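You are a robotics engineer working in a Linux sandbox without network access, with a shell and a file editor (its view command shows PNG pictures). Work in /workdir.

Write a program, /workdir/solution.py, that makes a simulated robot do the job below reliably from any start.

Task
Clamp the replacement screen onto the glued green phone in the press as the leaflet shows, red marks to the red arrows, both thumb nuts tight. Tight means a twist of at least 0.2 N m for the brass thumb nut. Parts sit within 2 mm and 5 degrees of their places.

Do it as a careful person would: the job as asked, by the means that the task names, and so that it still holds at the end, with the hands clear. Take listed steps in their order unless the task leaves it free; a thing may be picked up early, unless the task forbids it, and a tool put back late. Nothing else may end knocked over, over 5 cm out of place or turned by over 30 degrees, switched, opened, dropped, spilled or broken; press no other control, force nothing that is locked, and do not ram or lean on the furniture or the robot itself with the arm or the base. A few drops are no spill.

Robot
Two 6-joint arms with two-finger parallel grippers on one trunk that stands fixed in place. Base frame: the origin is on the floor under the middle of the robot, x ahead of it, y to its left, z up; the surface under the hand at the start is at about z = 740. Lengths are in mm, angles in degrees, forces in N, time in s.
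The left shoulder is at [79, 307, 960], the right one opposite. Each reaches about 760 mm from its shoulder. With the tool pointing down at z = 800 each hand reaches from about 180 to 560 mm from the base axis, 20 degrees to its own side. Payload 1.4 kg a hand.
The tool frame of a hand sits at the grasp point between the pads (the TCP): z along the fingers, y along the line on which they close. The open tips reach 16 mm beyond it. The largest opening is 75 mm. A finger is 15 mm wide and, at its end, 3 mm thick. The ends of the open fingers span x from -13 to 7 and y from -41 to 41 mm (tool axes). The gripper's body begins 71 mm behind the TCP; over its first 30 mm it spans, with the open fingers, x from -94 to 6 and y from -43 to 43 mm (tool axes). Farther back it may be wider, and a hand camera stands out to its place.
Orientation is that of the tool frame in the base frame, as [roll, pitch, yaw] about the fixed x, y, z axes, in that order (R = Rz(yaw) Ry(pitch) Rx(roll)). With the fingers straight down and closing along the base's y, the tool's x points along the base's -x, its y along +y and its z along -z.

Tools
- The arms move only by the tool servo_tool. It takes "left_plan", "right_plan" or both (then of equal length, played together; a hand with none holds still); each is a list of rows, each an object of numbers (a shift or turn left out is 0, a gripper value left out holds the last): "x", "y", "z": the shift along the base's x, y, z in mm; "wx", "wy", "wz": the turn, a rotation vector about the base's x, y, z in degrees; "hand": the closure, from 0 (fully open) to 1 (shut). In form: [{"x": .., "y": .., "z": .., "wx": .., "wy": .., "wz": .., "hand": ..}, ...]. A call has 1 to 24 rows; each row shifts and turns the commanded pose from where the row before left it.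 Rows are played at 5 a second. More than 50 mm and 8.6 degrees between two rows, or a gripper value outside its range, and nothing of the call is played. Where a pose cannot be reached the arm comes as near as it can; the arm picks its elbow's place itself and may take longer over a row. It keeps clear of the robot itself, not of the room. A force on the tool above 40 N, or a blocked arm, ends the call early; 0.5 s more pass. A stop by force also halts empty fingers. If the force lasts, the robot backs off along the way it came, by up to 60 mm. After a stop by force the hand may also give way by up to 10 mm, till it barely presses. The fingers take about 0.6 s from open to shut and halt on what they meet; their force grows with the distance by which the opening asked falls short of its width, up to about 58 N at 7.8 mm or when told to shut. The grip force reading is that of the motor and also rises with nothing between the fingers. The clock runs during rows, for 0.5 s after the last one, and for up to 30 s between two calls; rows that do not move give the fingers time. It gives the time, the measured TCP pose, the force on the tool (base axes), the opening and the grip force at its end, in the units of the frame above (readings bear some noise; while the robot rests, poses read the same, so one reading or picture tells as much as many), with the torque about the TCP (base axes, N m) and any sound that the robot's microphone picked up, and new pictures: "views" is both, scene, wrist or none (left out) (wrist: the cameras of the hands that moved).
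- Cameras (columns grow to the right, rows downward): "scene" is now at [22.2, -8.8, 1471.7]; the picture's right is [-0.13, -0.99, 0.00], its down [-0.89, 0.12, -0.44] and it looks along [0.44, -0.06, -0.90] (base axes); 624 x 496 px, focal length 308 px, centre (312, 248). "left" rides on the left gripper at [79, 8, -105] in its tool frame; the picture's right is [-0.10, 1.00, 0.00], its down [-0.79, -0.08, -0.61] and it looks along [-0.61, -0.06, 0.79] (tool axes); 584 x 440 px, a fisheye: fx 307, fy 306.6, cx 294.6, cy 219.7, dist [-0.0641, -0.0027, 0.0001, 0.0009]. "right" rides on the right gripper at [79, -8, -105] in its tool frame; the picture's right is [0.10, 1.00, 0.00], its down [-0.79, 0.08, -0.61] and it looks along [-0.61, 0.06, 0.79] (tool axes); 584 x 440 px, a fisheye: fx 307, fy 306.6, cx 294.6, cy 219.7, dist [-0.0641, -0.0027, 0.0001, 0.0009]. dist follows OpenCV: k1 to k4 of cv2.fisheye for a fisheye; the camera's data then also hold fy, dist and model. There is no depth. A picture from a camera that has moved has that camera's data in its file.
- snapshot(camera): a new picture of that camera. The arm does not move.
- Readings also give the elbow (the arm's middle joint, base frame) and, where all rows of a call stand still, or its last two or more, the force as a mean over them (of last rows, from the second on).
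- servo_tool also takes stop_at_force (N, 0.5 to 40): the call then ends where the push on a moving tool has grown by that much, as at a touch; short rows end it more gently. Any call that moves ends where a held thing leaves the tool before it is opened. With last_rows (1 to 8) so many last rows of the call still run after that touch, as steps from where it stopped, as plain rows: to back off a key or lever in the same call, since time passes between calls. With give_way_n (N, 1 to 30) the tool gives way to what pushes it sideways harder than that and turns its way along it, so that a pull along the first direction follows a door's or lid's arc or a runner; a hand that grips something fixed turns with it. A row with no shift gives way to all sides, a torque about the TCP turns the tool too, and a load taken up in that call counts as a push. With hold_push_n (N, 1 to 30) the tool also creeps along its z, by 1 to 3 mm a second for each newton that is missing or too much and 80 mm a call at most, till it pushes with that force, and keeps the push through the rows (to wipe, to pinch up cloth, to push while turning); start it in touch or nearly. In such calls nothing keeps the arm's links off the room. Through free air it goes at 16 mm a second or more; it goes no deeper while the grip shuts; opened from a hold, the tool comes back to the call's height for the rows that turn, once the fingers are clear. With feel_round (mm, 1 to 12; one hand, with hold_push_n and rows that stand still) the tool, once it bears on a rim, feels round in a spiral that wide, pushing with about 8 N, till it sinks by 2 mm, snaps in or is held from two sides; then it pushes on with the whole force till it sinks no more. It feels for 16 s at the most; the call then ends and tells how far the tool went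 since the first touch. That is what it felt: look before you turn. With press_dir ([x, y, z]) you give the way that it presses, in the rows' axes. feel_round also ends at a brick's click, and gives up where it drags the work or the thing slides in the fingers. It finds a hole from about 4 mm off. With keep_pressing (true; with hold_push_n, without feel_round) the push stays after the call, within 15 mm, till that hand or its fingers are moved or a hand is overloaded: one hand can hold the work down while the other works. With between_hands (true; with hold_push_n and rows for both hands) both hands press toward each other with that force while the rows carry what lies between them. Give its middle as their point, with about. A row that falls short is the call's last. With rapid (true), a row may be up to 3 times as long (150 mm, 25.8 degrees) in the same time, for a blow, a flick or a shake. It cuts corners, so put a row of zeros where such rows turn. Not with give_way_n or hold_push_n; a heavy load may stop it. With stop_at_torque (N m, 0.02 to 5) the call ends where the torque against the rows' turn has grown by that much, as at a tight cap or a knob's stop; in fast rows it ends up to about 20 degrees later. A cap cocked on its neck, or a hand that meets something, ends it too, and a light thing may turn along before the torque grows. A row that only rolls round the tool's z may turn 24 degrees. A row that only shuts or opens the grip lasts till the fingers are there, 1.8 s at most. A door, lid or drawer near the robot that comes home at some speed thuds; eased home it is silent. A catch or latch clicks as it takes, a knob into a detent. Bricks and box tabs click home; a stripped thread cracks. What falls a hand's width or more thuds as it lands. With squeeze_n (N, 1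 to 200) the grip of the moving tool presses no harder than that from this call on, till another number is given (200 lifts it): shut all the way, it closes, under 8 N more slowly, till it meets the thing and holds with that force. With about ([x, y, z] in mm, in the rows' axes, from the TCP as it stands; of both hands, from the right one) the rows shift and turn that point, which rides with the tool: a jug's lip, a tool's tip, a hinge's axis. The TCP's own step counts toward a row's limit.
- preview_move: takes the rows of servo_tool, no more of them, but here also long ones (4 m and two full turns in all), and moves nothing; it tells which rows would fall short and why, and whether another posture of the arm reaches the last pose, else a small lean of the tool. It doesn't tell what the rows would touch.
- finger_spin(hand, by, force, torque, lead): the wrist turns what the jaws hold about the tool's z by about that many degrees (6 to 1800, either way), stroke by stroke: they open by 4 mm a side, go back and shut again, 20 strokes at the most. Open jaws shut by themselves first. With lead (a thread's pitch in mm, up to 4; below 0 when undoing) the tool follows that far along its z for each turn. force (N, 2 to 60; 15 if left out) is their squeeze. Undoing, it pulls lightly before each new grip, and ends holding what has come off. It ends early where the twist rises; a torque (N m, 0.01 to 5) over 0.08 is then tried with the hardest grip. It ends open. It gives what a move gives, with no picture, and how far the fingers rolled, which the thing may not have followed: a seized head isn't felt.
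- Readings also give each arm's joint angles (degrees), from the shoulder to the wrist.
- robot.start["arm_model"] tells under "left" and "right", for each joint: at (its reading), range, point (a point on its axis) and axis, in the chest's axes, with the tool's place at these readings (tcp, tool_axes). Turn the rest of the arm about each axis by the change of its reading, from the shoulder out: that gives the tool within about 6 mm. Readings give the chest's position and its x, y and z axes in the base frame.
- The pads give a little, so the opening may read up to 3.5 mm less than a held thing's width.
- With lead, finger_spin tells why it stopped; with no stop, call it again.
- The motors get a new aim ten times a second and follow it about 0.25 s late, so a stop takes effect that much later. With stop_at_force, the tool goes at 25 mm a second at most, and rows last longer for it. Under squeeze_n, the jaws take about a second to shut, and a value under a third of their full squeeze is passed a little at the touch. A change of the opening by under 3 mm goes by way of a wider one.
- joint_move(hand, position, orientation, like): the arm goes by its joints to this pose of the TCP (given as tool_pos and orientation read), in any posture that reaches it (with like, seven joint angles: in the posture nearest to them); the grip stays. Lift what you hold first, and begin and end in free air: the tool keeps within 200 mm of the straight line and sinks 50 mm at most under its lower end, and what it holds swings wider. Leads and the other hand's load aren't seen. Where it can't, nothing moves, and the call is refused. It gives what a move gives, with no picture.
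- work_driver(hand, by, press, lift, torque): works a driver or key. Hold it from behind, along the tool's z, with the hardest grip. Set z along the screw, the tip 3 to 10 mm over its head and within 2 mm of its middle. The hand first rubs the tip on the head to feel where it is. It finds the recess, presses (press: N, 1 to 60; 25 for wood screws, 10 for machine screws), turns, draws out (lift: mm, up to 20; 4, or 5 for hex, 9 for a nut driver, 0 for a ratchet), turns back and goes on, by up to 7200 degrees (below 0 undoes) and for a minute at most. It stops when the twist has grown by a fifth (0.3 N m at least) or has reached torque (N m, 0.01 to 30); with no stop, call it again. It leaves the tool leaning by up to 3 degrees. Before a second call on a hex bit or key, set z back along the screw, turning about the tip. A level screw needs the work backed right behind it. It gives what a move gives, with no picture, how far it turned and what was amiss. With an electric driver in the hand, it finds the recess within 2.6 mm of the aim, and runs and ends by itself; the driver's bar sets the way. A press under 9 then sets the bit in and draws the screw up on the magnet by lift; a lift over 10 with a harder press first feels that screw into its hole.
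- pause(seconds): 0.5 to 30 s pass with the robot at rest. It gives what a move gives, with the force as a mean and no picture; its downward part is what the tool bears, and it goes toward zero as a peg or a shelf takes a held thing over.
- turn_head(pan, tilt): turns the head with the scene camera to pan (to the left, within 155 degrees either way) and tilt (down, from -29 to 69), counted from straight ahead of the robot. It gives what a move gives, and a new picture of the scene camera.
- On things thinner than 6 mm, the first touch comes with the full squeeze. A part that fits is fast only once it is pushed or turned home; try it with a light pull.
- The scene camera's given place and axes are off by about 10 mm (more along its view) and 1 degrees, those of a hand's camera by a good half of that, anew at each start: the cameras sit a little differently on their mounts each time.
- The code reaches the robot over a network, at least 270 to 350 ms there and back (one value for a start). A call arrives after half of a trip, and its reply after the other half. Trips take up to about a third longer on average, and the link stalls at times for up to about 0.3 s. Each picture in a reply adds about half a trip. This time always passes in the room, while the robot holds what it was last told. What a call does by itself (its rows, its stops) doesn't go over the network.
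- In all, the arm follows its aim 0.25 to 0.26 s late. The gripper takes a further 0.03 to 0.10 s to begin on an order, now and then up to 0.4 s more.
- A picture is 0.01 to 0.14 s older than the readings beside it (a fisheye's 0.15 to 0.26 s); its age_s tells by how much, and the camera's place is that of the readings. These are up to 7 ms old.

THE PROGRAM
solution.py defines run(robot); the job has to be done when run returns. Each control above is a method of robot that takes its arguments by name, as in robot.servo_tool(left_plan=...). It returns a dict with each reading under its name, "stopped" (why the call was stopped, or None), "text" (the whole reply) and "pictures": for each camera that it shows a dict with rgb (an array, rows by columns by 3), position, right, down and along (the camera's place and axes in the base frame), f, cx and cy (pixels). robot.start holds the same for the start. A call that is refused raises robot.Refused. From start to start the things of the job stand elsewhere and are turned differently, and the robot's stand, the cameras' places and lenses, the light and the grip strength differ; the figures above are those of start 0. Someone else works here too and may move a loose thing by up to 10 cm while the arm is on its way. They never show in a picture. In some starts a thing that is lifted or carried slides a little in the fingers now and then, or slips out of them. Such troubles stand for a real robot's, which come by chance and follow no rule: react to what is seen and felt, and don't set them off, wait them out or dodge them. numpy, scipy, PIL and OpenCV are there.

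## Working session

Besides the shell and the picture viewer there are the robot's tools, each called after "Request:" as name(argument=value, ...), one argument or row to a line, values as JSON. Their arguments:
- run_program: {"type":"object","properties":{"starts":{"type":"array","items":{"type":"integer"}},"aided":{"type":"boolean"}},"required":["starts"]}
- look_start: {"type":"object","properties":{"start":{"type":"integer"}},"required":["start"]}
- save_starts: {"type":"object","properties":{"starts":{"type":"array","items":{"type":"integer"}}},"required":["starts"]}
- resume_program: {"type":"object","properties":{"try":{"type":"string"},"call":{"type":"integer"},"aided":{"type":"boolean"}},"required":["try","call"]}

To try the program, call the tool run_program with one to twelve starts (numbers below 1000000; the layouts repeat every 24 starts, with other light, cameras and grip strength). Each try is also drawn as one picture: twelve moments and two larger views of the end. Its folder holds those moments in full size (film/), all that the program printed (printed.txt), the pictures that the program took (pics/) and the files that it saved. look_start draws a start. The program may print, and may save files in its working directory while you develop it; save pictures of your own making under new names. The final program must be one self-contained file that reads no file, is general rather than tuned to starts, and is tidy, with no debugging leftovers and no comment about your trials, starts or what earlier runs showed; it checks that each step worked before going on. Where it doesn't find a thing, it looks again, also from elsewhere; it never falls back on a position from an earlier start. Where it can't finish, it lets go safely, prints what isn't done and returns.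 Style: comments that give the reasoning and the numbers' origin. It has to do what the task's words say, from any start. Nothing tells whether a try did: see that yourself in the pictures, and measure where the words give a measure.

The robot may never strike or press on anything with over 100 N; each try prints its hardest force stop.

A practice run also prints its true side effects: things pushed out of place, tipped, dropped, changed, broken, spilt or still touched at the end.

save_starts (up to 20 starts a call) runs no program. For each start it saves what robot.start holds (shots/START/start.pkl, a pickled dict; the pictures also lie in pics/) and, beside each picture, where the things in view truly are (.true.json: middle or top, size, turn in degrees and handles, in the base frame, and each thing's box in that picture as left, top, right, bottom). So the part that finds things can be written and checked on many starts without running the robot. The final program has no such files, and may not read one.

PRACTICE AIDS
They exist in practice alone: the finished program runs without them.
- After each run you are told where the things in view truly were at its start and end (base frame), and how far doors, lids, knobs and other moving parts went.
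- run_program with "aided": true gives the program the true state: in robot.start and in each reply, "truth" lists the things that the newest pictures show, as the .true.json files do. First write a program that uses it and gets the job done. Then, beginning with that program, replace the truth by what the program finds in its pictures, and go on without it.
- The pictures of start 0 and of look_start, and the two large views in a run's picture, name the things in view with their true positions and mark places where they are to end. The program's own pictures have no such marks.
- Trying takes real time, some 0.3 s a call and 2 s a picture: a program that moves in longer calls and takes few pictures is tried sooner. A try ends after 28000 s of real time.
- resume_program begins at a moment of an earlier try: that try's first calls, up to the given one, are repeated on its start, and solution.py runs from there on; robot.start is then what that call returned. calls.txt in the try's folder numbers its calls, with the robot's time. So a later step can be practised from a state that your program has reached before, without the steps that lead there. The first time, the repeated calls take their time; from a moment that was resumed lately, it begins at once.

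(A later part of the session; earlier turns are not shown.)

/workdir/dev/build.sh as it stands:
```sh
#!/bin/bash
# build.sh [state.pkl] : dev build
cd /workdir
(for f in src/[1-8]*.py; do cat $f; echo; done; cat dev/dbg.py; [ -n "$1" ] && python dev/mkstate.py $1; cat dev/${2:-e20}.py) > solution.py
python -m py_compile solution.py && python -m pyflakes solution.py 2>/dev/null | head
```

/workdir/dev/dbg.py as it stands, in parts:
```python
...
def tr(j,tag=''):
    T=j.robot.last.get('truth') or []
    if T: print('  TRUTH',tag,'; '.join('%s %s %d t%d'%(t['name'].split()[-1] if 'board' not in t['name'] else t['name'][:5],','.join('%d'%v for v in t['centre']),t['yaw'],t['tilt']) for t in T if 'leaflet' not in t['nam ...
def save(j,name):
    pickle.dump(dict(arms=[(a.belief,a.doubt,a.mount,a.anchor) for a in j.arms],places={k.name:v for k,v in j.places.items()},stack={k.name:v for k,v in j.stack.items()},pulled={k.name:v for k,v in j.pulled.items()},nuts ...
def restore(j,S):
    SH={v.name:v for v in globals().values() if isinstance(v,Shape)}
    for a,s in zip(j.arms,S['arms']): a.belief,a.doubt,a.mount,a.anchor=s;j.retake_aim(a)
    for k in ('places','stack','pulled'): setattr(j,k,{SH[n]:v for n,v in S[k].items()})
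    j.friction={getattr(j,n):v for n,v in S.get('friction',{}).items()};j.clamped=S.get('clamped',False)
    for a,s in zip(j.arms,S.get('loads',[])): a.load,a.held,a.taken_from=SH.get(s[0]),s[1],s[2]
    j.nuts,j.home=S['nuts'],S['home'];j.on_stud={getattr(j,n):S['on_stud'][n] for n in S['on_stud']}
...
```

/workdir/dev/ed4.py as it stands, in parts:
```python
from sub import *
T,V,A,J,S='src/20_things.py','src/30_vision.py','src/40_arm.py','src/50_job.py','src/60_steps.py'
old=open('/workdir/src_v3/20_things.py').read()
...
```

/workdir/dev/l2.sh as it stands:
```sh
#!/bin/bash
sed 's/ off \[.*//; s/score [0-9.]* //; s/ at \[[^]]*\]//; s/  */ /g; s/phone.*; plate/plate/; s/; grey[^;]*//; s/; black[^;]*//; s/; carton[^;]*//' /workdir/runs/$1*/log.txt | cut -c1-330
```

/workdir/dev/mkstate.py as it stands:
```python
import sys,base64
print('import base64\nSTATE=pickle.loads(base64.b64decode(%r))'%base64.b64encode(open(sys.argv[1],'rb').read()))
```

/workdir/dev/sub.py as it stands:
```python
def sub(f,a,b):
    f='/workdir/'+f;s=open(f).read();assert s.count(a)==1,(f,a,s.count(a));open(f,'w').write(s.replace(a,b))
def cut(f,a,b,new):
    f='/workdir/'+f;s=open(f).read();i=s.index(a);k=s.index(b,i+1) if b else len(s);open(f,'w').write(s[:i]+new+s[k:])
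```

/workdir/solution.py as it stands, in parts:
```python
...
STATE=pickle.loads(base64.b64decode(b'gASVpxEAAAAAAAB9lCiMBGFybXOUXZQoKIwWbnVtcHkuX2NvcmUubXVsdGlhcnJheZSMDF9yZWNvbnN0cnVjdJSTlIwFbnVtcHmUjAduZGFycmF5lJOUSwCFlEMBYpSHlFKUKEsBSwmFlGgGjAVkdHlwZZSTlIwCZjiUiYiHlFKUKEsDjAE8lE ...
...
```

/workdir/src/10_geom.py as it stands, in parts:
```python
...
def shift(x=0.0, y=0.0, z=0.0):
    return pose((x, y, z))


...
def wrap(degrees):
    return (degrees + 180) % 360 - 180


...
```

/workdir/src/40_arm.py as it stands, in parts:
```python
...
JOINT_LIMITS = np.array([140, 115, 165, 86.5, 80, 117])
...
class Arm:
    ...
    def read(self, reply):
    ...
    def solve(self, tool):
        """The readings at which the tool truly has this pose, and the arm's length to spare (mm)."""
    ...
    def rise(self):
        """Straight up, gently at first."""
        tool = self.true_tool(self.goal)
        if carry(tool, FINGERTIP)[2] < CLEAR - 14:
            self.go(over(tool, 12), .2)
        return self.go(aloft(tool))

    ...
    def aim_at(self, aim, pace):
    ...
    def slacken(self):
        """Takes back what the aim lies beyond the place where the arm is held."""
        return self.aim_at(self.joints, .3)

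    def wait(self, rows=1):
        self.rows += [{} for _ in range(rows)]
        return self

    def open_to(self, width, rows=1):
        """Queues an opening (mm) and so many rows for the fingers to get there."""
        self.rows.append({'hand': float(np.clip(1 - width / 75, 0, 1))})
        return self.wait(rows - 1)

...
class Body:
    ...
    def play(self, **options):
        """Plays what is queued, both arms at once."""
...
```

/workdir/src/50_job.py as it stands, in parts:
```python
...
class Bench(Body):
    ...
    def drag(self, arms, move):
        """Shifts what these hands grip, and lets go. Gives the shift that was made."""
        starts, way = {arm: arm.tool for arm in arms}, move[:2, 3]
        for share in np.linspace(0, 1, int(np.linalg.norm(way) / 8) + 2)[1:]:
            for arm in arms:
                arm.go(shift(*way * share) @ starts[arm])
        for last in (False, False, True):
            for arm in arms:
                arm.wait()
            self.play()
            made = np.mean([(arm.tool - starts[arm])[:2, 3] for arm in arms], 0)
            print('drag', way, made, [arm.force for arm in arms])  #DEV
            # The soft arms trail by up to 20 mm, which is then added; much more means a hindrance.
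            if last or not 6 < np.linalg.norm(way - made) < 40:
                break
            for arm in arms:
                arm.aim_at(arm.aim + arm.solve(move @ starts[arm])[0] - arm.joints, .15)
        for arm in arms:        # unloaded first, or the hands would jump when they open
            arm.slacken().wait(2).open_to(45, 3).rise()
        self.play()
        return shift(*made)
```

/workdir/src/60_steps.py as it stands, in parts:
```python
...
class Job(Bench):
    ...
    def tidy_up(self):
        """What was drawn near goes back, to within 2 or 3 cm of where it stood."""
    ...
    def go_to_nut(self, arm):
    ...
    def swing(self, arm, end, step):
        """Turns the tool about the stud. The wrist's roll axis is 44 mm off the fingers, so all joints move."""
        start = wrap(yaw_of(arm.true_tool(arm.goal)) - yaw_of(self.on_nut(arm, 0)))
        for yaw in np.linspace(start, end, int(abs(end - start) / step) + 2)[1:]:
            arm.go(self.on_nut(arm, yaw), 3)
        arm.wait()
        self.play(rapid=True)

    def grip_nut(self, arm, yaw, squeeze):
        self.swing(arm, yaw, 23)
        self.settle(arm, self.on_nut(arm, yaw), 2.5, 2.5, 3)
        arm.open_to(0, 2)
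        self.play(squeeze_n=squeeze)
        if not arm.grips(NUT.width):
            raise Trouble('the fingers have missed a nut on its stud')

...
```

```bash
cd /workdir; dev/l2.sh 032 | grep -v "settle in 0" | head -90
```

```text
== free_hands [] call 5 t 606.0
 TRUTH free_hands plate 427,35,772 -89 t0; nut 427,-43,784 -100 t0; nut 426,113,784 173 t0
== orient [] call 6 t 610.8
== survey [] call 6 t 610.8
 TRUTH survey plate 427,35,772 -89 t0; nut 427,-43,784 -100 t0; nut 426,113,784 173 t0
 see#9 l plate's rim share 0.63 hits 61 vs guess [-2.81 -4.85 -0.2 -0.17 0.26 0.47]
 see#10 r plate's rim share 0.62 hits 81 vs guess [-1.99 -4.3 -0.05 -0.08 0.11 2.83]
 TRUTH orient plate 427,35,772 -89 t0; nut 427,-43,784 -100 t0; nut 426,113,784 173 t0; base 427,35,765 -90 t0
== clamp [] call 10 t 618.1
== go_to_nut ['left'] call 10 t 618.1
 see#13 l nut's top share 0.80 hits 24 vs guess [ 2.18 3.59 -0.01 -0.01 -0.01 0. ]
 see#15 l nut's top share 0.83 hits 25 vs guess [-1.67 -1.49 -0.02 0. -0.01 0. ]
 TRUTH go_to_nut plate 427,35,772 -89 t0; nut 427,-43,784 -100 t0; nut 426,113,784 173 t0; base 427,35,765 -90 t0
== go_to_nut ['right'] call 15 t 633.3
 see#19 r nut's top share 0.87 hits 26 vs guess [-1.62 -0.77 -0.01 0.01 -0. 0. ]
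 see#21 r nut's top share 1.00 hits 30 vs guess [-0.79 -4.08 -0.02 0.01 0. 0. ]
 TRUTH go_to_nut plate 427,35,772 -89 t0; nut 427,-43,784 -100 t0; nut 426,113,784 173 t0; base 427,35,765 -90 t0
== turn_nut ['right', 0.12] call 21 t 652.5
 70:0.01/0.8 50:0.01/1.0 30:0.00/1.0 10:-0.02/0.9 -10:-0.04/1.0 -30:0.02/0.7 -50:0.05/0.7 -70:-0.01/1.1 -90:-0.01/0.6 turn right [ 2.4 2.4 -0.4] 25.9
 70:-0.01/0.9 50:0.02/0.8 30:0.01/0.9 10:-0.01/0.8 -10:0.02/1.0 -30:0.00/0.8 -50:0.01/0.9 -70:0.00/1.1 -90:0.00/0.7 turn right [2.3 3. 0.5] 26.0
 70:0.03/1.0 50:0.00/1.1 30:0.07/1.4 10:0.07/1.0 -10:0.01/1.3 -30:0.05/1.4 -50:0.13/1.5 turn right [4.3 0.1 4.4] 26.7
 TRUTH turn_nut plate 427,34,772 -89 t0; nut 427,-44,783 139 t0; nut 426,113,784 177 t0; base 427,35,765 -90 t0
spin right -0.08 0.0 [ 1.8 2.1 -0.4] 25.6
== go_to_nut ['left'] call 55 t 711.6
 see#59 l nut's top share 0.80 hits 24 vs guess [-1.11 -0.52 -0.01 -0. -0.01 0. ]
 see#61 l nut's top share 1.00 hits 30 vs guess [ 0.01 -2.64 -0.03 0. 0. 0. ]
 TRUTH go_to_nut plate 427,33,772 -90 t0; nut 427,-45,783 -42 t0; nut 427,111,784 -174 t0; base 427,33,765 -90 t0
== turn_nut ['left', 0.12] call 61 t 729.1
 70:0.02/1.0 50:0.01/0.7 30:0.00/0.4 10:0.00/0.8 -10:-0.02/0.6 -30:-0.02/0.8 -50:0.03/0.5 -70:0.00/0.5 -90:0.01/0.3 turn left [ 1.4 -0.9 -0.6] 26.5
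 70:0.00/0.7 50:-0.03/0.8 30:-0.02/0.7 10:0.01/0.6 -10:-0.01/0.5 -30:-0.01/0.5 -50:-0.05/0.4 -70:-0.01/0.4 -90:0.00/0.5 turn left [ 3.3 -2. -0.1] 26.6
 70:-0.04/0.4 50:0.12/1.3 turn left [-3.1 2.4 0.5] 26.2
 TRUTH turn_nut plate 427,33,771 -90 t0; nut 427,-45,783 -42 t0; nut 427,111,783 152 t0; base 427,33,765 -90 t0
== go_to_nut ['right'] call 87 t 773.9
 see#90 r nut's top share 0.93 hits 28 vs guess [-6.14 0.06 -0.02 -0. 0.01 0. ]
 see#92 r nut's top share 0.90 hits 27 vs guess [-1.78 -4.69 -0.02 0.01 -0.01 0. ]
 TRUTH go_to_nut plate 427,33,771 -90 t0; nut 427,-45,783 -42 t0; nut 427,111,783 152 t0; base 427,33,765 -90 t0
== turn_nut ['right', 0.33] call 92 t 789.2
 85:0.03/0.9 75:-0.01/1.2 65:0.01/1.0 55:0.01/1.0 45:0.06/1.1 35:0.03/1.1 25:0.07/1.4 15:0.07/1.4 5:0.10/1.8 -5:0.07/1.6 -15:0.05/1.6 -25:0.02/1.6 -35:0.05/1.3 -45:0.08/1.2 -55:0.06/1.3 -65:0.04/1.2 -75:0.10/1.9 -85:0.03/1.6 turn right [-0.9 1.2 -7.8] 25.8
 85:0.11/1.6 75:-0.02/1.4 65:-0.01/1.4 55:0.14/1.4 50:0.13/1.7 45:0.14/2.0 40:0.17/2.0 35:0.09/1.9 25:0.22/2.1 20:0.04/0.8 10:0.02/0.8 0:0.02/1.0 -10:0.06/1.2 -20:0.03/1.4 -30:0.03/1.2 -40:0.01/1.8 -50:0.47/3.5 turn right [-1.2 1.7 -1.5] 26.4
 TRUTH turn_nut plate 424,32,771 -93 t0; nut 420,-46,782 48 t0; nut 429,110,783 -167 t0; base 424,32,765 -93 t0
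== go_to_nut ['left'] call 131 t 845.4
 see#134 l nut's top share 0.90 hits 27 vs guess [-0.42 0.42 -0.02 -0.01 -0. 0. ]
 see#136 l nut's top share 1.00 hits 30 vs guess [-0.55 -3.25 -0.02 -0. -0.02 0. ]
 TRUTH go_to_nut plate 424,32,771 -93 t0; nut 420,-46,783 129 t0; nut 429,110,783 -75 t0; base 424,32,765 -93 t0
== turn_nut ['left', 0.33] call 136 t 860.8
 85:-0.05/0.7 75:-0.06/0.8 65:-0.05/0.7 55:0.00/0.7 45:0.08/1.1 35:-0.07/1.1 25:0.03/1.0 15:0.02/1.2 5:0.13/1.0 0:0.08/0.9 -10:0.09/0.8 -20:-0.02/0.9 -30:0.07/1.2 -40:0.01/1.1 -50:0.02/1.1 -60:0.56/4.3 turn left [ 1.5 -2. 4.6] 26.1
 TRUTH turn_nut plate 425,32,771 -93 t0; nut 420,-46,783 139 t0; nut 430,110,783 148 t0; base 425,32,765 -94 t0
== go_to_nut ['right'] call 154 t 886.0
 see#158 r nut's top share 0.90 hits 27 vs guess [-11.06 5.01 -0.03 0.01 0.01 0. ]
 see#160 r nut's top share 0.93 hits 28 vs guess [-1.64 -4.88 -0.02 -0. -0.01 0. ]
 TRUTH go_to_nut plate 425,32,771 -94 t0; nut 420,-46,783 169 t0; nut 431,110,783 165 t0; base 425,32,765 -94 t0
== turn_nut ['right', 0.33] call 160 t 903.2
 85:0.19/1.8 80:0.15/1.8 75:0.01/1.9 65:0.14/1.9 60:0.22/2.0 55:0.21/1.6 50:0.11/1.5 40:0.09/1.1 30:-0.01/0.8 20:0.16/1.9 15:0.29/2.2 10:0.26/2.2 5:0.33/2.3 turn right [ 0. 3.6 -0.1] 25.7
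 TRUTH turn_nut plate 422,29,771 -97 t0; nut 412,-48,783 122 t0; nut 432,107,783 -149 t0; base 422,30,765 -97 t0
== go_to_nut ['left'] call 175 t 925.3
 see#178 l nut's top share 0.73 hits 22 vs guess [ 1.06 -0.41 -0.01 -0.01 -0.01 0. ]
 see#180 l nut's top share 1.00 hits 30 vs guess [-0.99 -2.73 -0.02 -0. -0.01 0. ]
 TRUTH go_to_nut plate 422,29,771 -97 t0; nut 412,-48,783 133 t0; nut 432,107,783 -112 t0; base 422,29,765 -97 t0
== turn_nut ['left', 0.33] call 180 t 941.0
 85:0.00/0.5 75:0.00/0.6 65:0.07/0.7 55:0.01/0.5 45:0.01/0.7 35:0.04/0.7 25:0.03/0.8 15:-0.05/0.9 5:0.01/0.9 -5:0.06/0.8 -15:0.09/1.1 -25:0.06/1.1 -35:0.61/4.5 turn left [ 2.6 -2.2 -1.3] 26.1
 TRUTH turn_nut plate 422,29,771 -97 t0; nut 412,-48,783 138 t0; nut 433,107,783 144 t0; base 422,29,765 -98 t0
== go_to_nut ['right'] call 195 t 962.0
 see#198 r nut's top share 0.97 hits 29 vs guess [-11.84 5.49 -0.03 -0.02 0.02 0. ]
 see#200 r nut's top share 0.97 hits 29 vs guess [-1.83 -4.7 -0.02 -0.01 0.01 0. ]
 TRUTH go_to_nut plate 422,29,771 -97 t0; nut 412,-48,783 157 t0; nut 433,107,783 151 t0; base 423,29,765 -98 t0
== turn_nut ['right', 0.33] call 200 t 978.0
 85:0.04/1.3 75:-0.05/1.3 65:0.02/1.4 55:0.02/2.1 45:0.29/2.2 40:0.07/2.1 30:0.15/2.2 25:0.10/1.8 15:0.05/1.8 5:0.28/2.0 0:0.37/2.2 turn right [-1.9 -0.5 -2.8] 25.8
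 TRUTH turn_nut plate 420,27,771 -100 t0; nut 406,-49,783 116 t0; nut 434,104,783 -176 t0; base 420,28,765 -100 t0
== go_to_nut ['left'] call 213 t 997.9
 see#216 l nut's top share 0.87 hits 26 vs guess [ 0.79 -0.55 -0.02 0. 0. 0. ]
 see#218 l nut's top share 0.93 hits 28 vs guess [-0.45 -2.39 -0.02 0. -0.01 0. ]
 TRUTH go_to_nut plate 420,27,771 -100 t0; nut 406,-50,783 176 t0; nut 434,104,783 -106 t0; base 420,27,765 -100 t0
== turn_nut ['left', 0.33] call 218 t 1013.5
 85:-0.01/0.2 75:0.02/0.5 65:-0.03/0.8 55:0.04/0.8 45:0.00/0.7 35:0.04/0.5 25:-0.01/0.7 15:-0.02/0.9 5:-0.01/0.9 -5:0.00/0.7 -15:0.02/0.8 -25:0.03/1.1 -35:0.73/4.2 turn left [0.6 1.3 1.4] 25.6
 TRUTH turn_nut plate 420,27,771 -100 t0; nut 406,-50,783 -142 t0; nut 434,104,783 141 t0; base 420,27,765 -100 t0
== go_to_nut ['right'] call 233 t 1034.3
 see#236 r nut's top share 0.97 hits 29 vs guess [-10.24 4.3 -0.03 0. 0.04 0. ]
 see#238 r nut's top share 1.00 hits 30 vs guess [-1.52 -4.93 -0.03 -0. -0. 0. ]
 TRUTH go_to_nut plate 420,27,771 -100 t0; nut 406,-50,783 -142 t0; nut 434,104,783 141 t0; base 420,27,765 -100 t0
== turn_nut ['right', 0.33] call 238 t 1050.0
 85:0.04/1.5 75:0.08/1.9 65:0.12/2.3 60:0.23/2.7 55:0.43/3.4 turn right [-3.9 -5.6 -1.2] 25.9
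 TRUTH turn_nut plate 420,27,771 -100 t0; nut 406,-50,783 -169 t0; nut 434,104,783 143 t0; base 420,27,765 -100 t0
== go_to_nut ['left'] call 245 t 1061.5
 see#249 l nut's top share 0.90 hits 27 vs guess [-1.7 0.47 -0.02 0.01 0.01 0. ]
 see#251 l nut's top share 0.97 hits 29 vs guess [-0.75 -1.83 -0.02 -0. -0.01 0. ]
 TRUTH go_to_nut plate 420,27,771 -100 t0; nut 406,-50,783 -169 t0; nut 434,104,783 143 t0; base 420,27,765 -100 t0
== turn_nut ['left', 0.33] call 251 t 1078.6
 85:0.53/3.6 turn left [-3.9 0.8 -1.3] 25.7
 TRUTH turn_nut plate 420,27,771 -100 t0; nut 406,-50,783 -169 t0; nut 434,104,783 141 t0; base 420,27,765 -100 t0
 TRUTH clamp plate 420,27,771 -100 t0; nut 406,-50,783 -169 t0; nut 434,104,783 141 t0; base 420,27,765 -100 t0
```

```bash
cd /workdir && dev/l2.sh 032 | grep -v "settle in 0" | sed -n '91,108p' | cut -c1-220; cat > dev/e21.py <<'EOF'
def mk(j,robot):
    def T(a):
        r=robot.snapshot(camera=a.name);t=r['truth']
        base=[x for x in t if 'base' in x['name']][0];pl=[x for x in t if 'plate' in x['name']][0]
        nuts=sorted([x for x in t if 'nut' in x['name']],key=lambda x:x['centre'][1])
        if not hasattr(j,'shown'): j.shown=1;print(nuts[0],pl)
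        return 'R/L '+' '.join('%.1f@%.1f'%(wrap(x['yaw']-base['yaw']-90),x['centre'][2]) for x in nuts)+' plate %.1f t%.1f base %.1f'%(pl['centre'][2],pl['tilt'],base['yaw'])
    Y={}
    def grip(a,y,sq=200): j.grip_nut(a,y,sq);Y[a]=y
    def rel(a): a.slacken().open_to(45,3);j.play();print('  released',T(a))
    def fast(a,deg): grip(a,90,20);j.swing(a,90-deg,15.5);print(a.name,'fast',deg,a.torque[2]);rel(a)
    def steps(a,d,n,stop,every=1):
        for k in range(n):
            Y[a]-=d;j.swing(a,Y[a],11);tw=a.torque[2];done=abs(tw)>stop
            print('   %s %.0f: %.2f/%.1f'%(a.name[0],Y[a],tw,(a.aim-a.joints)[5]),T(a) if done or k%every==every-1 else '')
            if done: return True
    return T,grip,rel,fast,steps
@logged
def run(robot):
    j=Job(robot);restore(j,STATE);T,grip,rel,fast,steps=mk(j,robot);R,L=j.right,j.left
    for a in (R,L):
        j.go_to_nut(a);fast(a,180);fast(a,160)
    save(j,'near%d'%_N[0])
    for a in (L,R):
        if a is R: j.go_to_nut(a)
        grip(a,80);steps(a,6,27,.3,3);steps(a,1,8,.45);rel(a);robot.pause(seconds=5);print('  later',T(a))
        print('UNDO');grip(a,0);steps(a,-1.5,8,.6);print('REDO');steps(a,2,14,.45,2);rel(a)
    j.go_to_nut(L);print('UNDO',T(L));grip(L,0);steps(L,-1.5,8,.6)
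EOF
dev/build.sh /tmp/st.pkl e21
```

```text
== tidy_up [] call 254 t 1084.8
== slide_press [[485.0, 46.0, 755.0]] call 254 t 1084.8
 see#257 l plate's rim share 0.74 hits 98 vs guess [ -3.51 -17.15 -0.16 -0.22 -0. -13.7 ]
 see#258 r plate's rim share 0.71 hits 89 vs guess [-1.47 12.37 0.01 0.06 -0.06 2.83]
 settle in 1 calls, to call 259 [-0.02 -0.12 1.81 -0.08 -0.32 -0.41]
 settle in 4 calls, to call 263 [ 0.02 0.34 1.31 0.18 -0.24 0.41]
drag [79.01 -2. ] [27.24 0.24] [array([-9.6, 1.6, 1.1]), array([-9.3, -0.5, 2.6])]
 see#267 l plate's rim share 0.62 hits 74 vs guess [ 0.37 -9. -0.01 0. -0.12 -4.91]
 see#268 r plate's rim share 0.72 hits 56 vs guess [ 5.45 -8.47 0.05 0.07 0.02 2.53]
 TRUTH slide_press plate 439,26,771 -102 t0; nut 421,-49,783 -171 t0; nut 456,103,783 139 t0; base 438,27,765 -103 t0
 TRUTH tidy_up plate 439,26,771 -102 t0; nut 421,-49,783 -171 t0; nut 456,103,783 139 t0; base 438,27,765 -103 t0
TROUBLE call 268 the press has not come along | work tidy_up slide_press
Looking again, since the press has not come along.
== free_hands [] call 268 t 1111.0
 TRUTH free_hands plate 439,26,771 -102 t0; nut 421,-49,783 -171 t0; nut 456,103,783 139 t0
== orient [] call 269 t 1116.9
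== survey [] call 269 t 1116.9
 TRUTH survey plate 439,26,771 -102 t0; nut 421,-49,783 -171 t0; nut 456,103,783 139 t0
```

Request:
resume_program(
  try="029_start7",
  call=314,
  aided=true,
)

```text
start 7: the program ran to its end; ended at 877 s after 203 calls; force stops 0; side effects: sp nut1 is still touched; picture: runs/033_start7/film.png
truly, at the start (base frame, mm): glued green phone middle [398.0, 274.0, 757.0], turned -83.0 degrees; replacement screen middle [493.0, 285.0, 754.0], turned -83.0 degrees; yellow rubber pad middle [377.0, -193.0, 756.0], turned -89.0 degrees; blue pressure plate middle [465.0, -192.0, 757.0], turned -89.0 degrees; brass thumb nut middle [319.0, 104.0, 747.0], turned -78.0 degrees; brass thumb nut middle [545.0, -358.0, 747.0], turned 98.0 degrees; black press board middle [381.0, -193.0, 747.0], turned -89.0 degrees; grey screen board middle [443.0, 279.0, 746.0], turned -83.0 degrees
truly, at the end (base frame, mm): glued green phone middle [427.0, 34.0, 758.0], turned -90.0 degrees; replacement screen middle [427.0, 34.0, 760.0], turned -90.0 degrees; yellow rubber pad middle [427.0, 34.0, 764.0], turned -90.0 degrees; blue pressure plate middle [427.0, 35.0, 771.0], turned -90.0 degrees; brass thumb nut middle [427.0, -43.0, 783.0], turned -141.0 degrees; brass thumb nut middle [426.0, 113.0, 783.0], turned 114.0 degrees; screen press base middle [427.0, 35.0, 765.0], turned -90.0 degrees; grey screen board middle [443.0, 279.0, 746.0], turned -83.0 degrees; black press board middle [381.0, -193.0, 747.0], turned -89.0 degrees; press leaflet middle [745.0, -6.0, 873.0], turned -111.0 degrees
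ok
```

```bash
cd /workdir; ls runs/033*/*.pkl; dev/l2.sh 033 | grep -v "settle in\|see#\|TRUTH"
```

```text
runs/033_start7/log.pkl
runs/033_start7/near35.pkl
runs/033_start7/order.pkl
== go_to_nut ['right'] call 5 t 606.0
right fast 180 0.04
{'name': 'brass thumb nut', 'centre': [427.0, -43.0, 783.0], 'size': [27.0, 27.0, 15.0], 'yaw': 80.0, 'tilt': 0, 'foot_top_z': [776.0, 791.0]} {'name': 'blue pressure plate', 'centre': [427.0, 35.0, 772.0], 'size': [175.0, 54.0, 8.0], 'yaw': -89.0, 'tilt': 0, 'foot_top_z': [767.0, 776.0]}
 released R/L 80.0@783.0 173.0@784.0 plate 772.0 t0.0 base -90.0
right fast 160 0.03
 released R/L -79.0@783.0 173.0@784.0 plate 772.0 t0.0 base -90.0
== go_to_nut ['left'] call 20 t 645.0
left fast 180 0.01
 released R/L -80.0@783.0 -8.0@783.0 plate 772.0 t0.0 base -90.0
left fast 160 -0.03
 released R/L -80.0@783.0 -168.0@783.0 plate 771.0 t0.0 base -90.0
 l 74: 0.06/0.6 
 l 68: 0.05/1.0 
 l 62: 0.07/1.1 R/L -80.0@783.0 174.0@783.0 plate 771.0 t0.0 base -90.0
 l 56: 0.05/0.9 
 l 50: 0.09/0.8 
 l 44: 0.06/1.0 R/L -80.0@783.0 156.0@783.0 plate 771.0 t0.0 base -90.0
 l 38: 0.05/1.1 
 l 32: 0.10/1.2 
 l 26: 0.13/1.2 R/L -80.0@783.0 139.0@783.0 plate 771.0 t0.0 base -90.0
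 l 20: 0.14/1.6 
 l 14: 0.19/1.9 
 l 8: 0.23/2.2 R/L -80.0@783.0 122.0@783.0 plate 771.0 t0.0 base -90.0
 l 2: 0.30/2.6 
 l -4: 0.38/2.8 R/L -80.0@783.0 110.0@783.0 plate 771.0 t0.0 base -90.0
 l -5: 0.39/2.9 R/L -80.0@783.0 110.0@783.0 plate 771.0 t0.0 base -90.0
 l -6: 0.37/3.1 R/L -80.0@783.0 109.0@783.0 plate 771.0 t0.0 base -90.0
 l -7: 0.43/3.2 R/L -80.0@783.0 108.0@783.0 plate 771.0 t0.0 base -90.0
 l -8: 0.43/3.1 R/L -80.0@783.0 107.0@783.0 plate 771.0 t0.0 base -90.0
 l -9: 0.43/3.2 R/L -80.0@783.0 106.0@783.0 plate 771.0 t0.0 base -90.0
 l -10: 0.41/3.2 R/L -80.0@783.0 105.0@783.0 plate 771.0 t0.0 base -90.0
 l -11: 0.47/3.4 R/L -80.0@783.0 104.0@783.0 plate 771.0 t0.0 base -90.0
 released R/L -80.0@783.0 104.0@783.0 plate 771.0 t0.0 base -90.0
 later R/L -80.0@783.0 104.0@783.0 plate 771.0 t0.0 base -90.0
UNDO
 l 2: -0.12/-1.7 R/L -80.0@783.0 104.0@783.0 plate 771.0 t0.0 base -90.0
 l 3: -0.34/-3.1 R/L -80.0@783.0 106.0@783.0 plate 771.0 t0.0 base -90.0
 l 4: -0.34/-2.7 R/L -80.0@783.0 109.0@783.0 plate 771.0 t0.0 base -90.0
 l 6: -0.30/-2.7 R/L -80.0@783.0 110.0@783.0 plate 771.0 t0.0 base -90.0
 l 8: -0.31/-2.8 R/L -80.0@783.0 112.0@783.0 plate 771.0 t0.0 base -90.0
 l 9: -0.24/-2.8 R/L -80.0@783.0 114.0@783.0 plate 771.0 t0.0 base -90.0
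 l 10: -0.26/-2.7 R/L -80.0@783.0 115.0@783.0 plate 771.0 t0.0 base -90.0
 l 12: -0.27/-2.8 R/L -80.0@783.0 116.0@783.0 plate 771.0 t0.0 base -90.0
REDO
 l 10: 0.13/1.1 
 l 8: 0.27/2.4 R/L -80.0@783.0 115.0@783.0 plate 771.0 t0.0 base -90.0
 l 6: 0.32/2.6 
 l 4: 0.33/2.9 R/L -80.0@783.0 114.0@783.0 plate 771.0 t0.0 base -90.0
 l 2: 0.31/2.8 
 l 0: 0.33/2.9 R/L -80.0@783.0 112.0@783.0 plate 771.0 t0.0 base -90.0
 l -2: 0.38/3.1 
 l -4: 0.37/3.1 R/L -80.0@783.0 108.0@783.0 plate 771.0 t0.0 base -90.0
 l -6: 0.40/3.3 
 l -8: 0.48/3.4 R/L -80.0@783.0 105.0@783.0 plate 771.0 t0.0 base -90.0
 released R/L -80.0@783.0 105.0@783.0 plate 771.0 t0.0 base -90.0
== go_to_nut ['right'] call 109 t 759.4
 r 74: 0.11/1.3 
 r 68: 0.11/1.5 
 r 62: 0.13/1.4 R/L -96.0@783.0 105.0@783.0 plate 771.0 t0.0 base -90.0
 r 56: 0.13/1.7 
 r 50: 0.09/1.8 
 r 44: 0.18/1.6 R/L -114.0@783.0 105.0@783.0 plate 771.0 t0.0 base -90.0
 r 38: 0.18/2.2 
 r 32: 0.25/2.5 
 r 26: 0.29/2.6 R/L -131.0@783.0 105.0@783.0 plate 771.0 t0.0 base -90.0
 r 20: 0.43/3.2 R/L -136.0@783.0 105.0@783.0 plate 771.0 t0.0 base -90.0
 r 19: 0.39/3.4 R/L -137.0@783.0 105.0@783.0 plate 771.0 t0.0 base -90.0
 r 18: 0.41/3.4 R/L -138.0@783.0 105.0@783.0 plate 771.0 t0.0 base -90.0
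 r 17: 0.42/3.4 R/L -139.0@783.0 105.0@783.0 plate 771.0 t0.0 base -90.0
 r 16: 0.41/3.6 R/L -139.0@783.0 105.0@783.0 plate 771.0 t0.0 base -90.0
 r 15: 0.43/3.8 R/L -140.0@783.0 105.0@783.0 plate 771.0 t0.0 base -90.0
 r 14: 0.44/3.6 R/L -142.0@783.0 105.0@783.0 plate 771.0 t0.0 base -90.0
 r 13: 0.46/3.8 R/L -142.0@783.0 105.0@783.0 plate 771.0 t0.0 base -90.0
 released R/L -143.0@783.0 105.0@783.0 plate 771.0 t0.0 base -90.0
 later R/L -143.0@783.0 105.0@783.0 plate 771.0 t0.0 base -90.0
UNDO
 r 2: -0.11/-1.6 R/L -142.0@783.0 105.0@783.0 plate 771.0 t0.0 base -90.0
 r 3: -0.49/-3.5 R/L -142.0@783.0 105.0@783.0 plate 771.0 t0.0 base -90.0
 r 4: -0.26/-3.1 R/L -141.0@783.0 105.0@783.0 plate 771.0 t0.0 base -90.0
 r 6: -0.35/-3.4 R/L -140.0@783.0 105.0@783.0 plate 771.0 t0.0 base -90.0
 r 8: -0.37/-3.5 R/L -139.0@783.0 105.0@783.0 plate 771.0 t0.0 base -90.0
 r 9: -0.36/-3.2 R/L -137.0@783.0 105.0@783.0 plate 771.0 t0.0 base -90.0
 r 10: -0.38/-3.2 R/L -136.0@783.0 105.0@783.0 plate 771.0 t0.0 base -90.0
 r 12: -0.29/-2.8 R/L -134.0@783.0 105.0@783.0 plate 771.0 t0.0 base -90.0
REDO
 r 10: -0.25/-2.9 
 r 8: 0.20/1.7 R/L -133.0@783.0 105.0@783.0 plate 771.0 t0.0 base -90.0
 r 6: 0.35/2.9 
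 r 4: 0.44/3.3 R/L -135.0@783.0 105.0@783.0 plate 771.0 t0.0 base -90.0
 r 2: 0.43/3.3 
 r 0: 0.39/3.5 R/L -139.0@783.0 105.0@783.0 plate 771.0 t0.0 base -90.0
 r -2: 0.57/3.8 R/L -140.0@783.0 105.0@783.0 plate 771.0 t0.0 base -90.0
 released R/L -141.0@783.0 105.0@783.0 plate 771.0 t0.0 base -90.0
== go_to_nut ['left'] call 179 t 842.2
UNDO R/L -141.0@783.0 105.0@783.0 plate 771.0 t0.0 base -90.0
 l 2: -0.15/-1.7 R/L -141.0@783.0 105.0@783.0 plate 771.0 t0.0 base -90.0
 l 3: -0.41/-3.6 R/L -141.0@783.0 106.0@783.0 plate 771.0 t0.0 base -90.0
 l 4: -0.37/-3.0 R/L -141.0@783.0 107.0@783.0 plate 771.0 t0.0 base -90.0
 l 6: -0.43/-3.7 R/L -141.0@783.0 108.0@783.0 plate 771.0 t0.0 base -90.0
 l 8: -0.40/-3.7 R/L -141.0@783.0 109.0@783.0 plate 771.0 t0.0 base -90.0
 l 9: -0.43/-3.4 R/L -141.0@783.0 111.0@783.0 plate 771.0 t0.0 base -90.0
 l 10: -0.39/-3.4 R/L -141.0@783.0 112.0@783.0 plate 771.0 t0.0 base -90.0
 l 12: -0.38/-3.6 R/L -141.0@783.0 114.0@783.0 plate 771.0 t0.0 base -90.0
```

```bash
cd /workdir/dev && cat > ed5.py <<'EOF'
from sub import *
T,V,A,J,S='src/20_things.py','src/30_vision.py','src/40_arm.py','src/50_job.py','src/60_steps.py'
cut(J,"        starts, way = {arm","        for arm in arms:        # unloaded",'''        starts, way = {arm: arm.tool for arm in arms}, move[:2, 3]
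        asked = made = np.zeros(2)
        # A hand that trails far, or has to push with twice what the loaded press takes, has met something.
        while (way - made) @ way > 3 * np.linalg.norm(way) and np.linalg.norm(asked - made) < 55:
            asked = asked + (way - made) * min(.6, 9 / np.linalg.norm(way - made))
            for arm in arms:
                aim = arm.solve(shift(*asked) @ starts[arm])[0]
                aim[3:5] += (arm.aim - arm.joints)[3:5]     # the wrist yields by 5 mm a newton, which is made up for
                arm.aim_at(np.clip(aim, -JOINT_LIMITS, JOINT_LIMITS), 1)
            self.play()
            made = np.mean([(arm.tool - starts[arm])[:2, 3] for arm in arms], 0)
            print('drag', way, asked, made, [arm.force for arm in arms], [round((arm.tool - starts[arm])[2, 3]) for arm in arms])  #DEV
            if max(np.linalg.norm(arm.force[:2]) for arm in arms) > 22:
                break
''')
sub(J,"""            arm.slacken().wait(2).open_to(45, 3).rise()
        self.play()
""","""            arm.slacken().wait()
        self.play()
        made = np.mean([(arm.tool - starts[arm])[:2, 3] for arm in arms], 0)
        for arm in arms:
            arm.slacken().open_to(45, 3).rise()
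        self.play()
""")
EOF
python ed5.py; cd ..; python - <<'EOF'
s=open('dev/e21.py').read()
s=s[:s.index("    for a in (R,L):")]+'''    rel(L);grip(L,20);steps(L,4,4,.9,4);steps(L,3,18,1.0,1);rel(L)
    j.go_to_nut(R);grip(R,20);steps(R,3,18,1.0,1);rel(R);robot.pause(seconds=5);print(T(R))
    j.tidy_up();robot.snapshot(camera='scene');tr(j)
'''
open('dev/e22.py','w').write(s)
EOF
dev/build.sh runs/033_start7/near35.pkl e22; tail -2 runs/033_start7/calls.txt
```

```text
516 876.2 s servo_tool
517 876.5 s snapshot
```

Request:
resume_program(
  try="033_start7",
  call=517,
  aided=true,
)

```text
start 7: the program ran to its end; ended at 1008 s after 116 calls; force stops 0; side effects: sp nut1 is still touched; picture: runs/034_start7/film.png
truly, at the start (base frame, mm): glued green phone middle [398.0, 274.0, 757.0], turned -83.0 degrees; replacement screen middle [493.0, 285.0, 754.0], turned -83.0 degrees; yellow rubber pad middle [377.0, -193.0, 756.0], turned -89.0 degrees; blue pressure plate middle [465.0, -192.0, 757.0], turned -89.0 degrees; brass thumb nut middle [319.0, 104.0, 747.0], turned -78.0 degrees; brass thumb nut middle [545.0, -358.0, 747.0], turned 98.0 degrees; black press board middle [381.0, -193.0, 747.0], turned -89.0 degrees; grey screen board middle [443.0, 279.0, 746.0], turned -83.0 degrees
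truly, at the end (base frame, mm): glued green phone middle [447.0, 35.0, 758.0], turned -95.0 degrees; replacement screen middle [448.0, 35.0, 760.0], turned -95.0 degrees; yellow rubber pad middle [448.0, 35.0, 764.0], turned -95.0 degrees; blue pressure plate middle [448.0, 36.0, 771.0], turned -95.0 degrees; brass thumb nut middle [441.0, -42.0, 783.0], turned -174.0 degrees; brass thumb nut middle [454.0, 113.0, 783.0], turned 80.0 degrees; screen press base middle [448.0, 36.0, 765.0], turned -95.0 degrees; grey screen board middle [443.0, 279.0, 746.0], turned -83.0 degrees; black press board middle [381.0, -193.0, 747.0], turned -89.0 degrees; press leaflet middle [745.0, -6.0, 873.0], turned -111.0 degrees
FAIL Trouble('a move ended early (stopped in row 1 (right hand): the held thing left the tool; the commanded pose is now the measured one)')
```

```bash
cd /workdir; dev/l2.sh 034 | grep -v "settle in\|see#\|{" | sed 's/@783.0//g; s/ plate 771.0 t0.0//; s/array//g'
```

```text
 released R/L -140.0 115.0 base -90.0
 l 16: 0.32/2.9 
 l 12: 0.49/3.8 
 l 8: 0.54/4.1 
 l 4: 0.47/3.8 R/L -140.0 105.0 base -90.0
 l 1: 0.46/3.7 R/L -140.0 105.0 base -90.0
 l -2: 0.52/3.3 R/L -140.0 104.0 base -90.0
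 l -5: 0.32/2.6 R/L -141.0 104.0 base -90.0
 l -8: 0.34/2.9 R/L -141.0 103.0 base -90.0
 l -11: 0.45/3.6 R/L -141.0 103.0 base -90.0
 l -14: 0.62/4.5 R/L -141.0 102.0 base -90.0
 l -17: 0.69/4.8 R/L -141.0 99.0 base -90.0
 l -20: 0.72/5.0 R/L -141.0 97.0 base -90.0
 l -23: 0.74/5.3 R/L -141.0 95.0 base -90.0
 l -26: 0.77/5.7 R/L -141.0 93.0 base -90.0
 l -29: 0.82/5.7 R/L -141.0 90.0 base -90.0
 l -32: 0.85/5.8 R/L -141.0 88.0 base -90.0
 l -35: 0.80/5.6 R/L -141.0 87.0 base -90.0
 l -38: 0.72/5.0 R/L -141.0 86.0 base -90.0
 l -41: 0.63/4.8 R/L -141.0 86.0 base -90.0
 l -44: 0.59/4.4 R/L -141.0 85.0 base -90.0
 l -47: 0.54/3.9 R/L -141.0 85.0 base -90.0
 l -50: 0.41/3.6 R/L -141.0 84.0 base -90.0
 released R/L -141.0 84.0 base -90.0
== go_to_nut ['right'] call 52 t 923.7
 TRUTH go_to_nut plate 427,35,771 -90 t0; nut 427,-43,783 -141 t0; nut 427,113,783 84 t0; base 427,35,765 -90 t0
 r 17: 0.44/2.9 R/L -141.0 84.0 base -90.0
 r 14: 0.53/3.8 R/L -143.0 84.0 base -90.0
 r 11: 0.56/4.1 R/L -145.0 84.0 base -90.0
 r 8: 0.57/4.5 R/L -148.0 84.0 base -90.0
 r 5: 0.60/4.8 R/L -150.0 84.0 base -90.0
 r 2: 0.69/5.0 R/L -153.0 84.0 base -90.0
 r -1: 0.71/5.0 R/L -156.0 84.0 base -90.0
 r -4: 0.75/5.4 R/L -158.0 84.0 base -90.0
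 r -7: 0.77/5.5 R/L -160.0 84.0 base -90.0
 r -10: 0.82/5.7 R/L -162.0 84.0 base -90.0
 r -13: 0.83/5.8 R/L -164.0 84.0 base -90.0
 r -16: 0.76/5.3 R/L -165.0 84.0 base -91.0
 r -19: 0.85/6.1 R/L -167.0 84.0 base -91.0
 r -22: 0.83/5.9 R/L -168.0 84.0 base -91.0
 r -25: 0.73/5.2 R/L -169.0 84.0 base -91.0
 r -28: 0.63/4.5 R/L -170.0 84.0 base -91.0
 r -31: 0.31/2.6 R/L -170.0 84.0 base -91.0
 r -34: 0.36/2.8 R/L -170.0 84.0 base -91.0
 released R/L -170.0 84.0 base -91.0
R/L -170.0 84.0 base -91.0
== tidy_up [] call 99 t 983.2
== slide_press [[485.0, 46.0, 755.0]] call 99 t 983.2
drag [79.77 -3.69] [ 8.99 -0.42] [ 0.76 -0.49] [([-4.6, -0.4, -0.2]), ([-5.3, -2.3, -1.4])] [-1, 0]
drag [79.77 -3.69] [17.98 -0.78] [ 1.72 -0.66] [([-6. , 0.9, 0.4]), ([-6.5, -2. , -0.3])] [-1, 0]
drag [79.77 -3.69] [26.98 -1.13] [ 2.95 -0.51] [([-9.9, 1.4, -1. ]), ([-6.8, -0.6, 1.9])] [-1, 0]
drag [79.77 -3.69] [35.97 -1.5 ] [ 5.44 -0.07] [([-13.4, 1.9, 2. ]), ([-11.7, -2.8, 2.8])] [-1, -1]
drag [79.77 -3.69] [44.96 -1.94] [29.85 0.85] [([-8.5, 2.1, 2. ]), ([-10.6, -3.1, 2.5])] [-4, -3]
 !call 114 servo_tool stopped in row 1 (right hand): the held thing left the tool; the commanded pose is now the measured one ['stopped in row 1 (right hand): the held thing left the tool; the commanded pose is now the measured one']
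 !call 115 joint_move stopped (right hand): the held thing left the tool; the commanded pose is now the measured one ['stopped (right hand): the held thing left the tool; the commanded pose is now the measured one']
 TRUTH slide_press plate 448,36,771 -95 t0; nut 441,-42,783 -174 t0; nut 454,113,783 80 t0; base 448,36,765 -95 t0
 TRUTH tidy_up plate 448,36,771 -95 t0; nut 441,-42,783 -174 t0; nut 454,113,783 80 t0; base 448,36,765 -95 t0
Traceback (most recent call last):
 File "solution.py", line 1442, in run
 try: body(Spy(robot))
 ~~~~^^^^^^^^^^^^
 File "solution.py", line 1470, in run
 j.tidy_up();robot.snapshot(camera='scene');tr(j)
 ~~~~~~~~~^^
 File "solution.py", line 1434, in g
 try: return f(self,*a,**k)
 ~^^^^^^^^^^^^^
 File "solution.py", line 1054, in tidy_up
 self.slide_press(shift(*away * 20 / np.linalg.norm(away)) @ self.home)
 ~~~~~~~~~~~~~~~~^^^^^^^^^^^^^^^^^^^^^^^^^^^^^^^^^^^^^^^^^^^^^^^^^^^^^^
 File "solution.py", line 1434, in g
 try: return f(self,*a,**k)
 ~^^^^^^^^^^^^^
 File "solution.py", line 1044, in slide_press
 self.places[PRESS] = self.drag(self.arms, move) @ self.places[PRESS]
 ~~~~~~~~~^^^^^^^^^^^^^^^^^
 File "solution.py", line 941, in drag
 self.play()
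 ~~~~~~~~~^^
 File "solution.py", line 648, in play
<run_path>.Trouble: a move ended early (stopped in row 1 (right hand): the held thing left the tool; the commanded pose is now the measured one)
```

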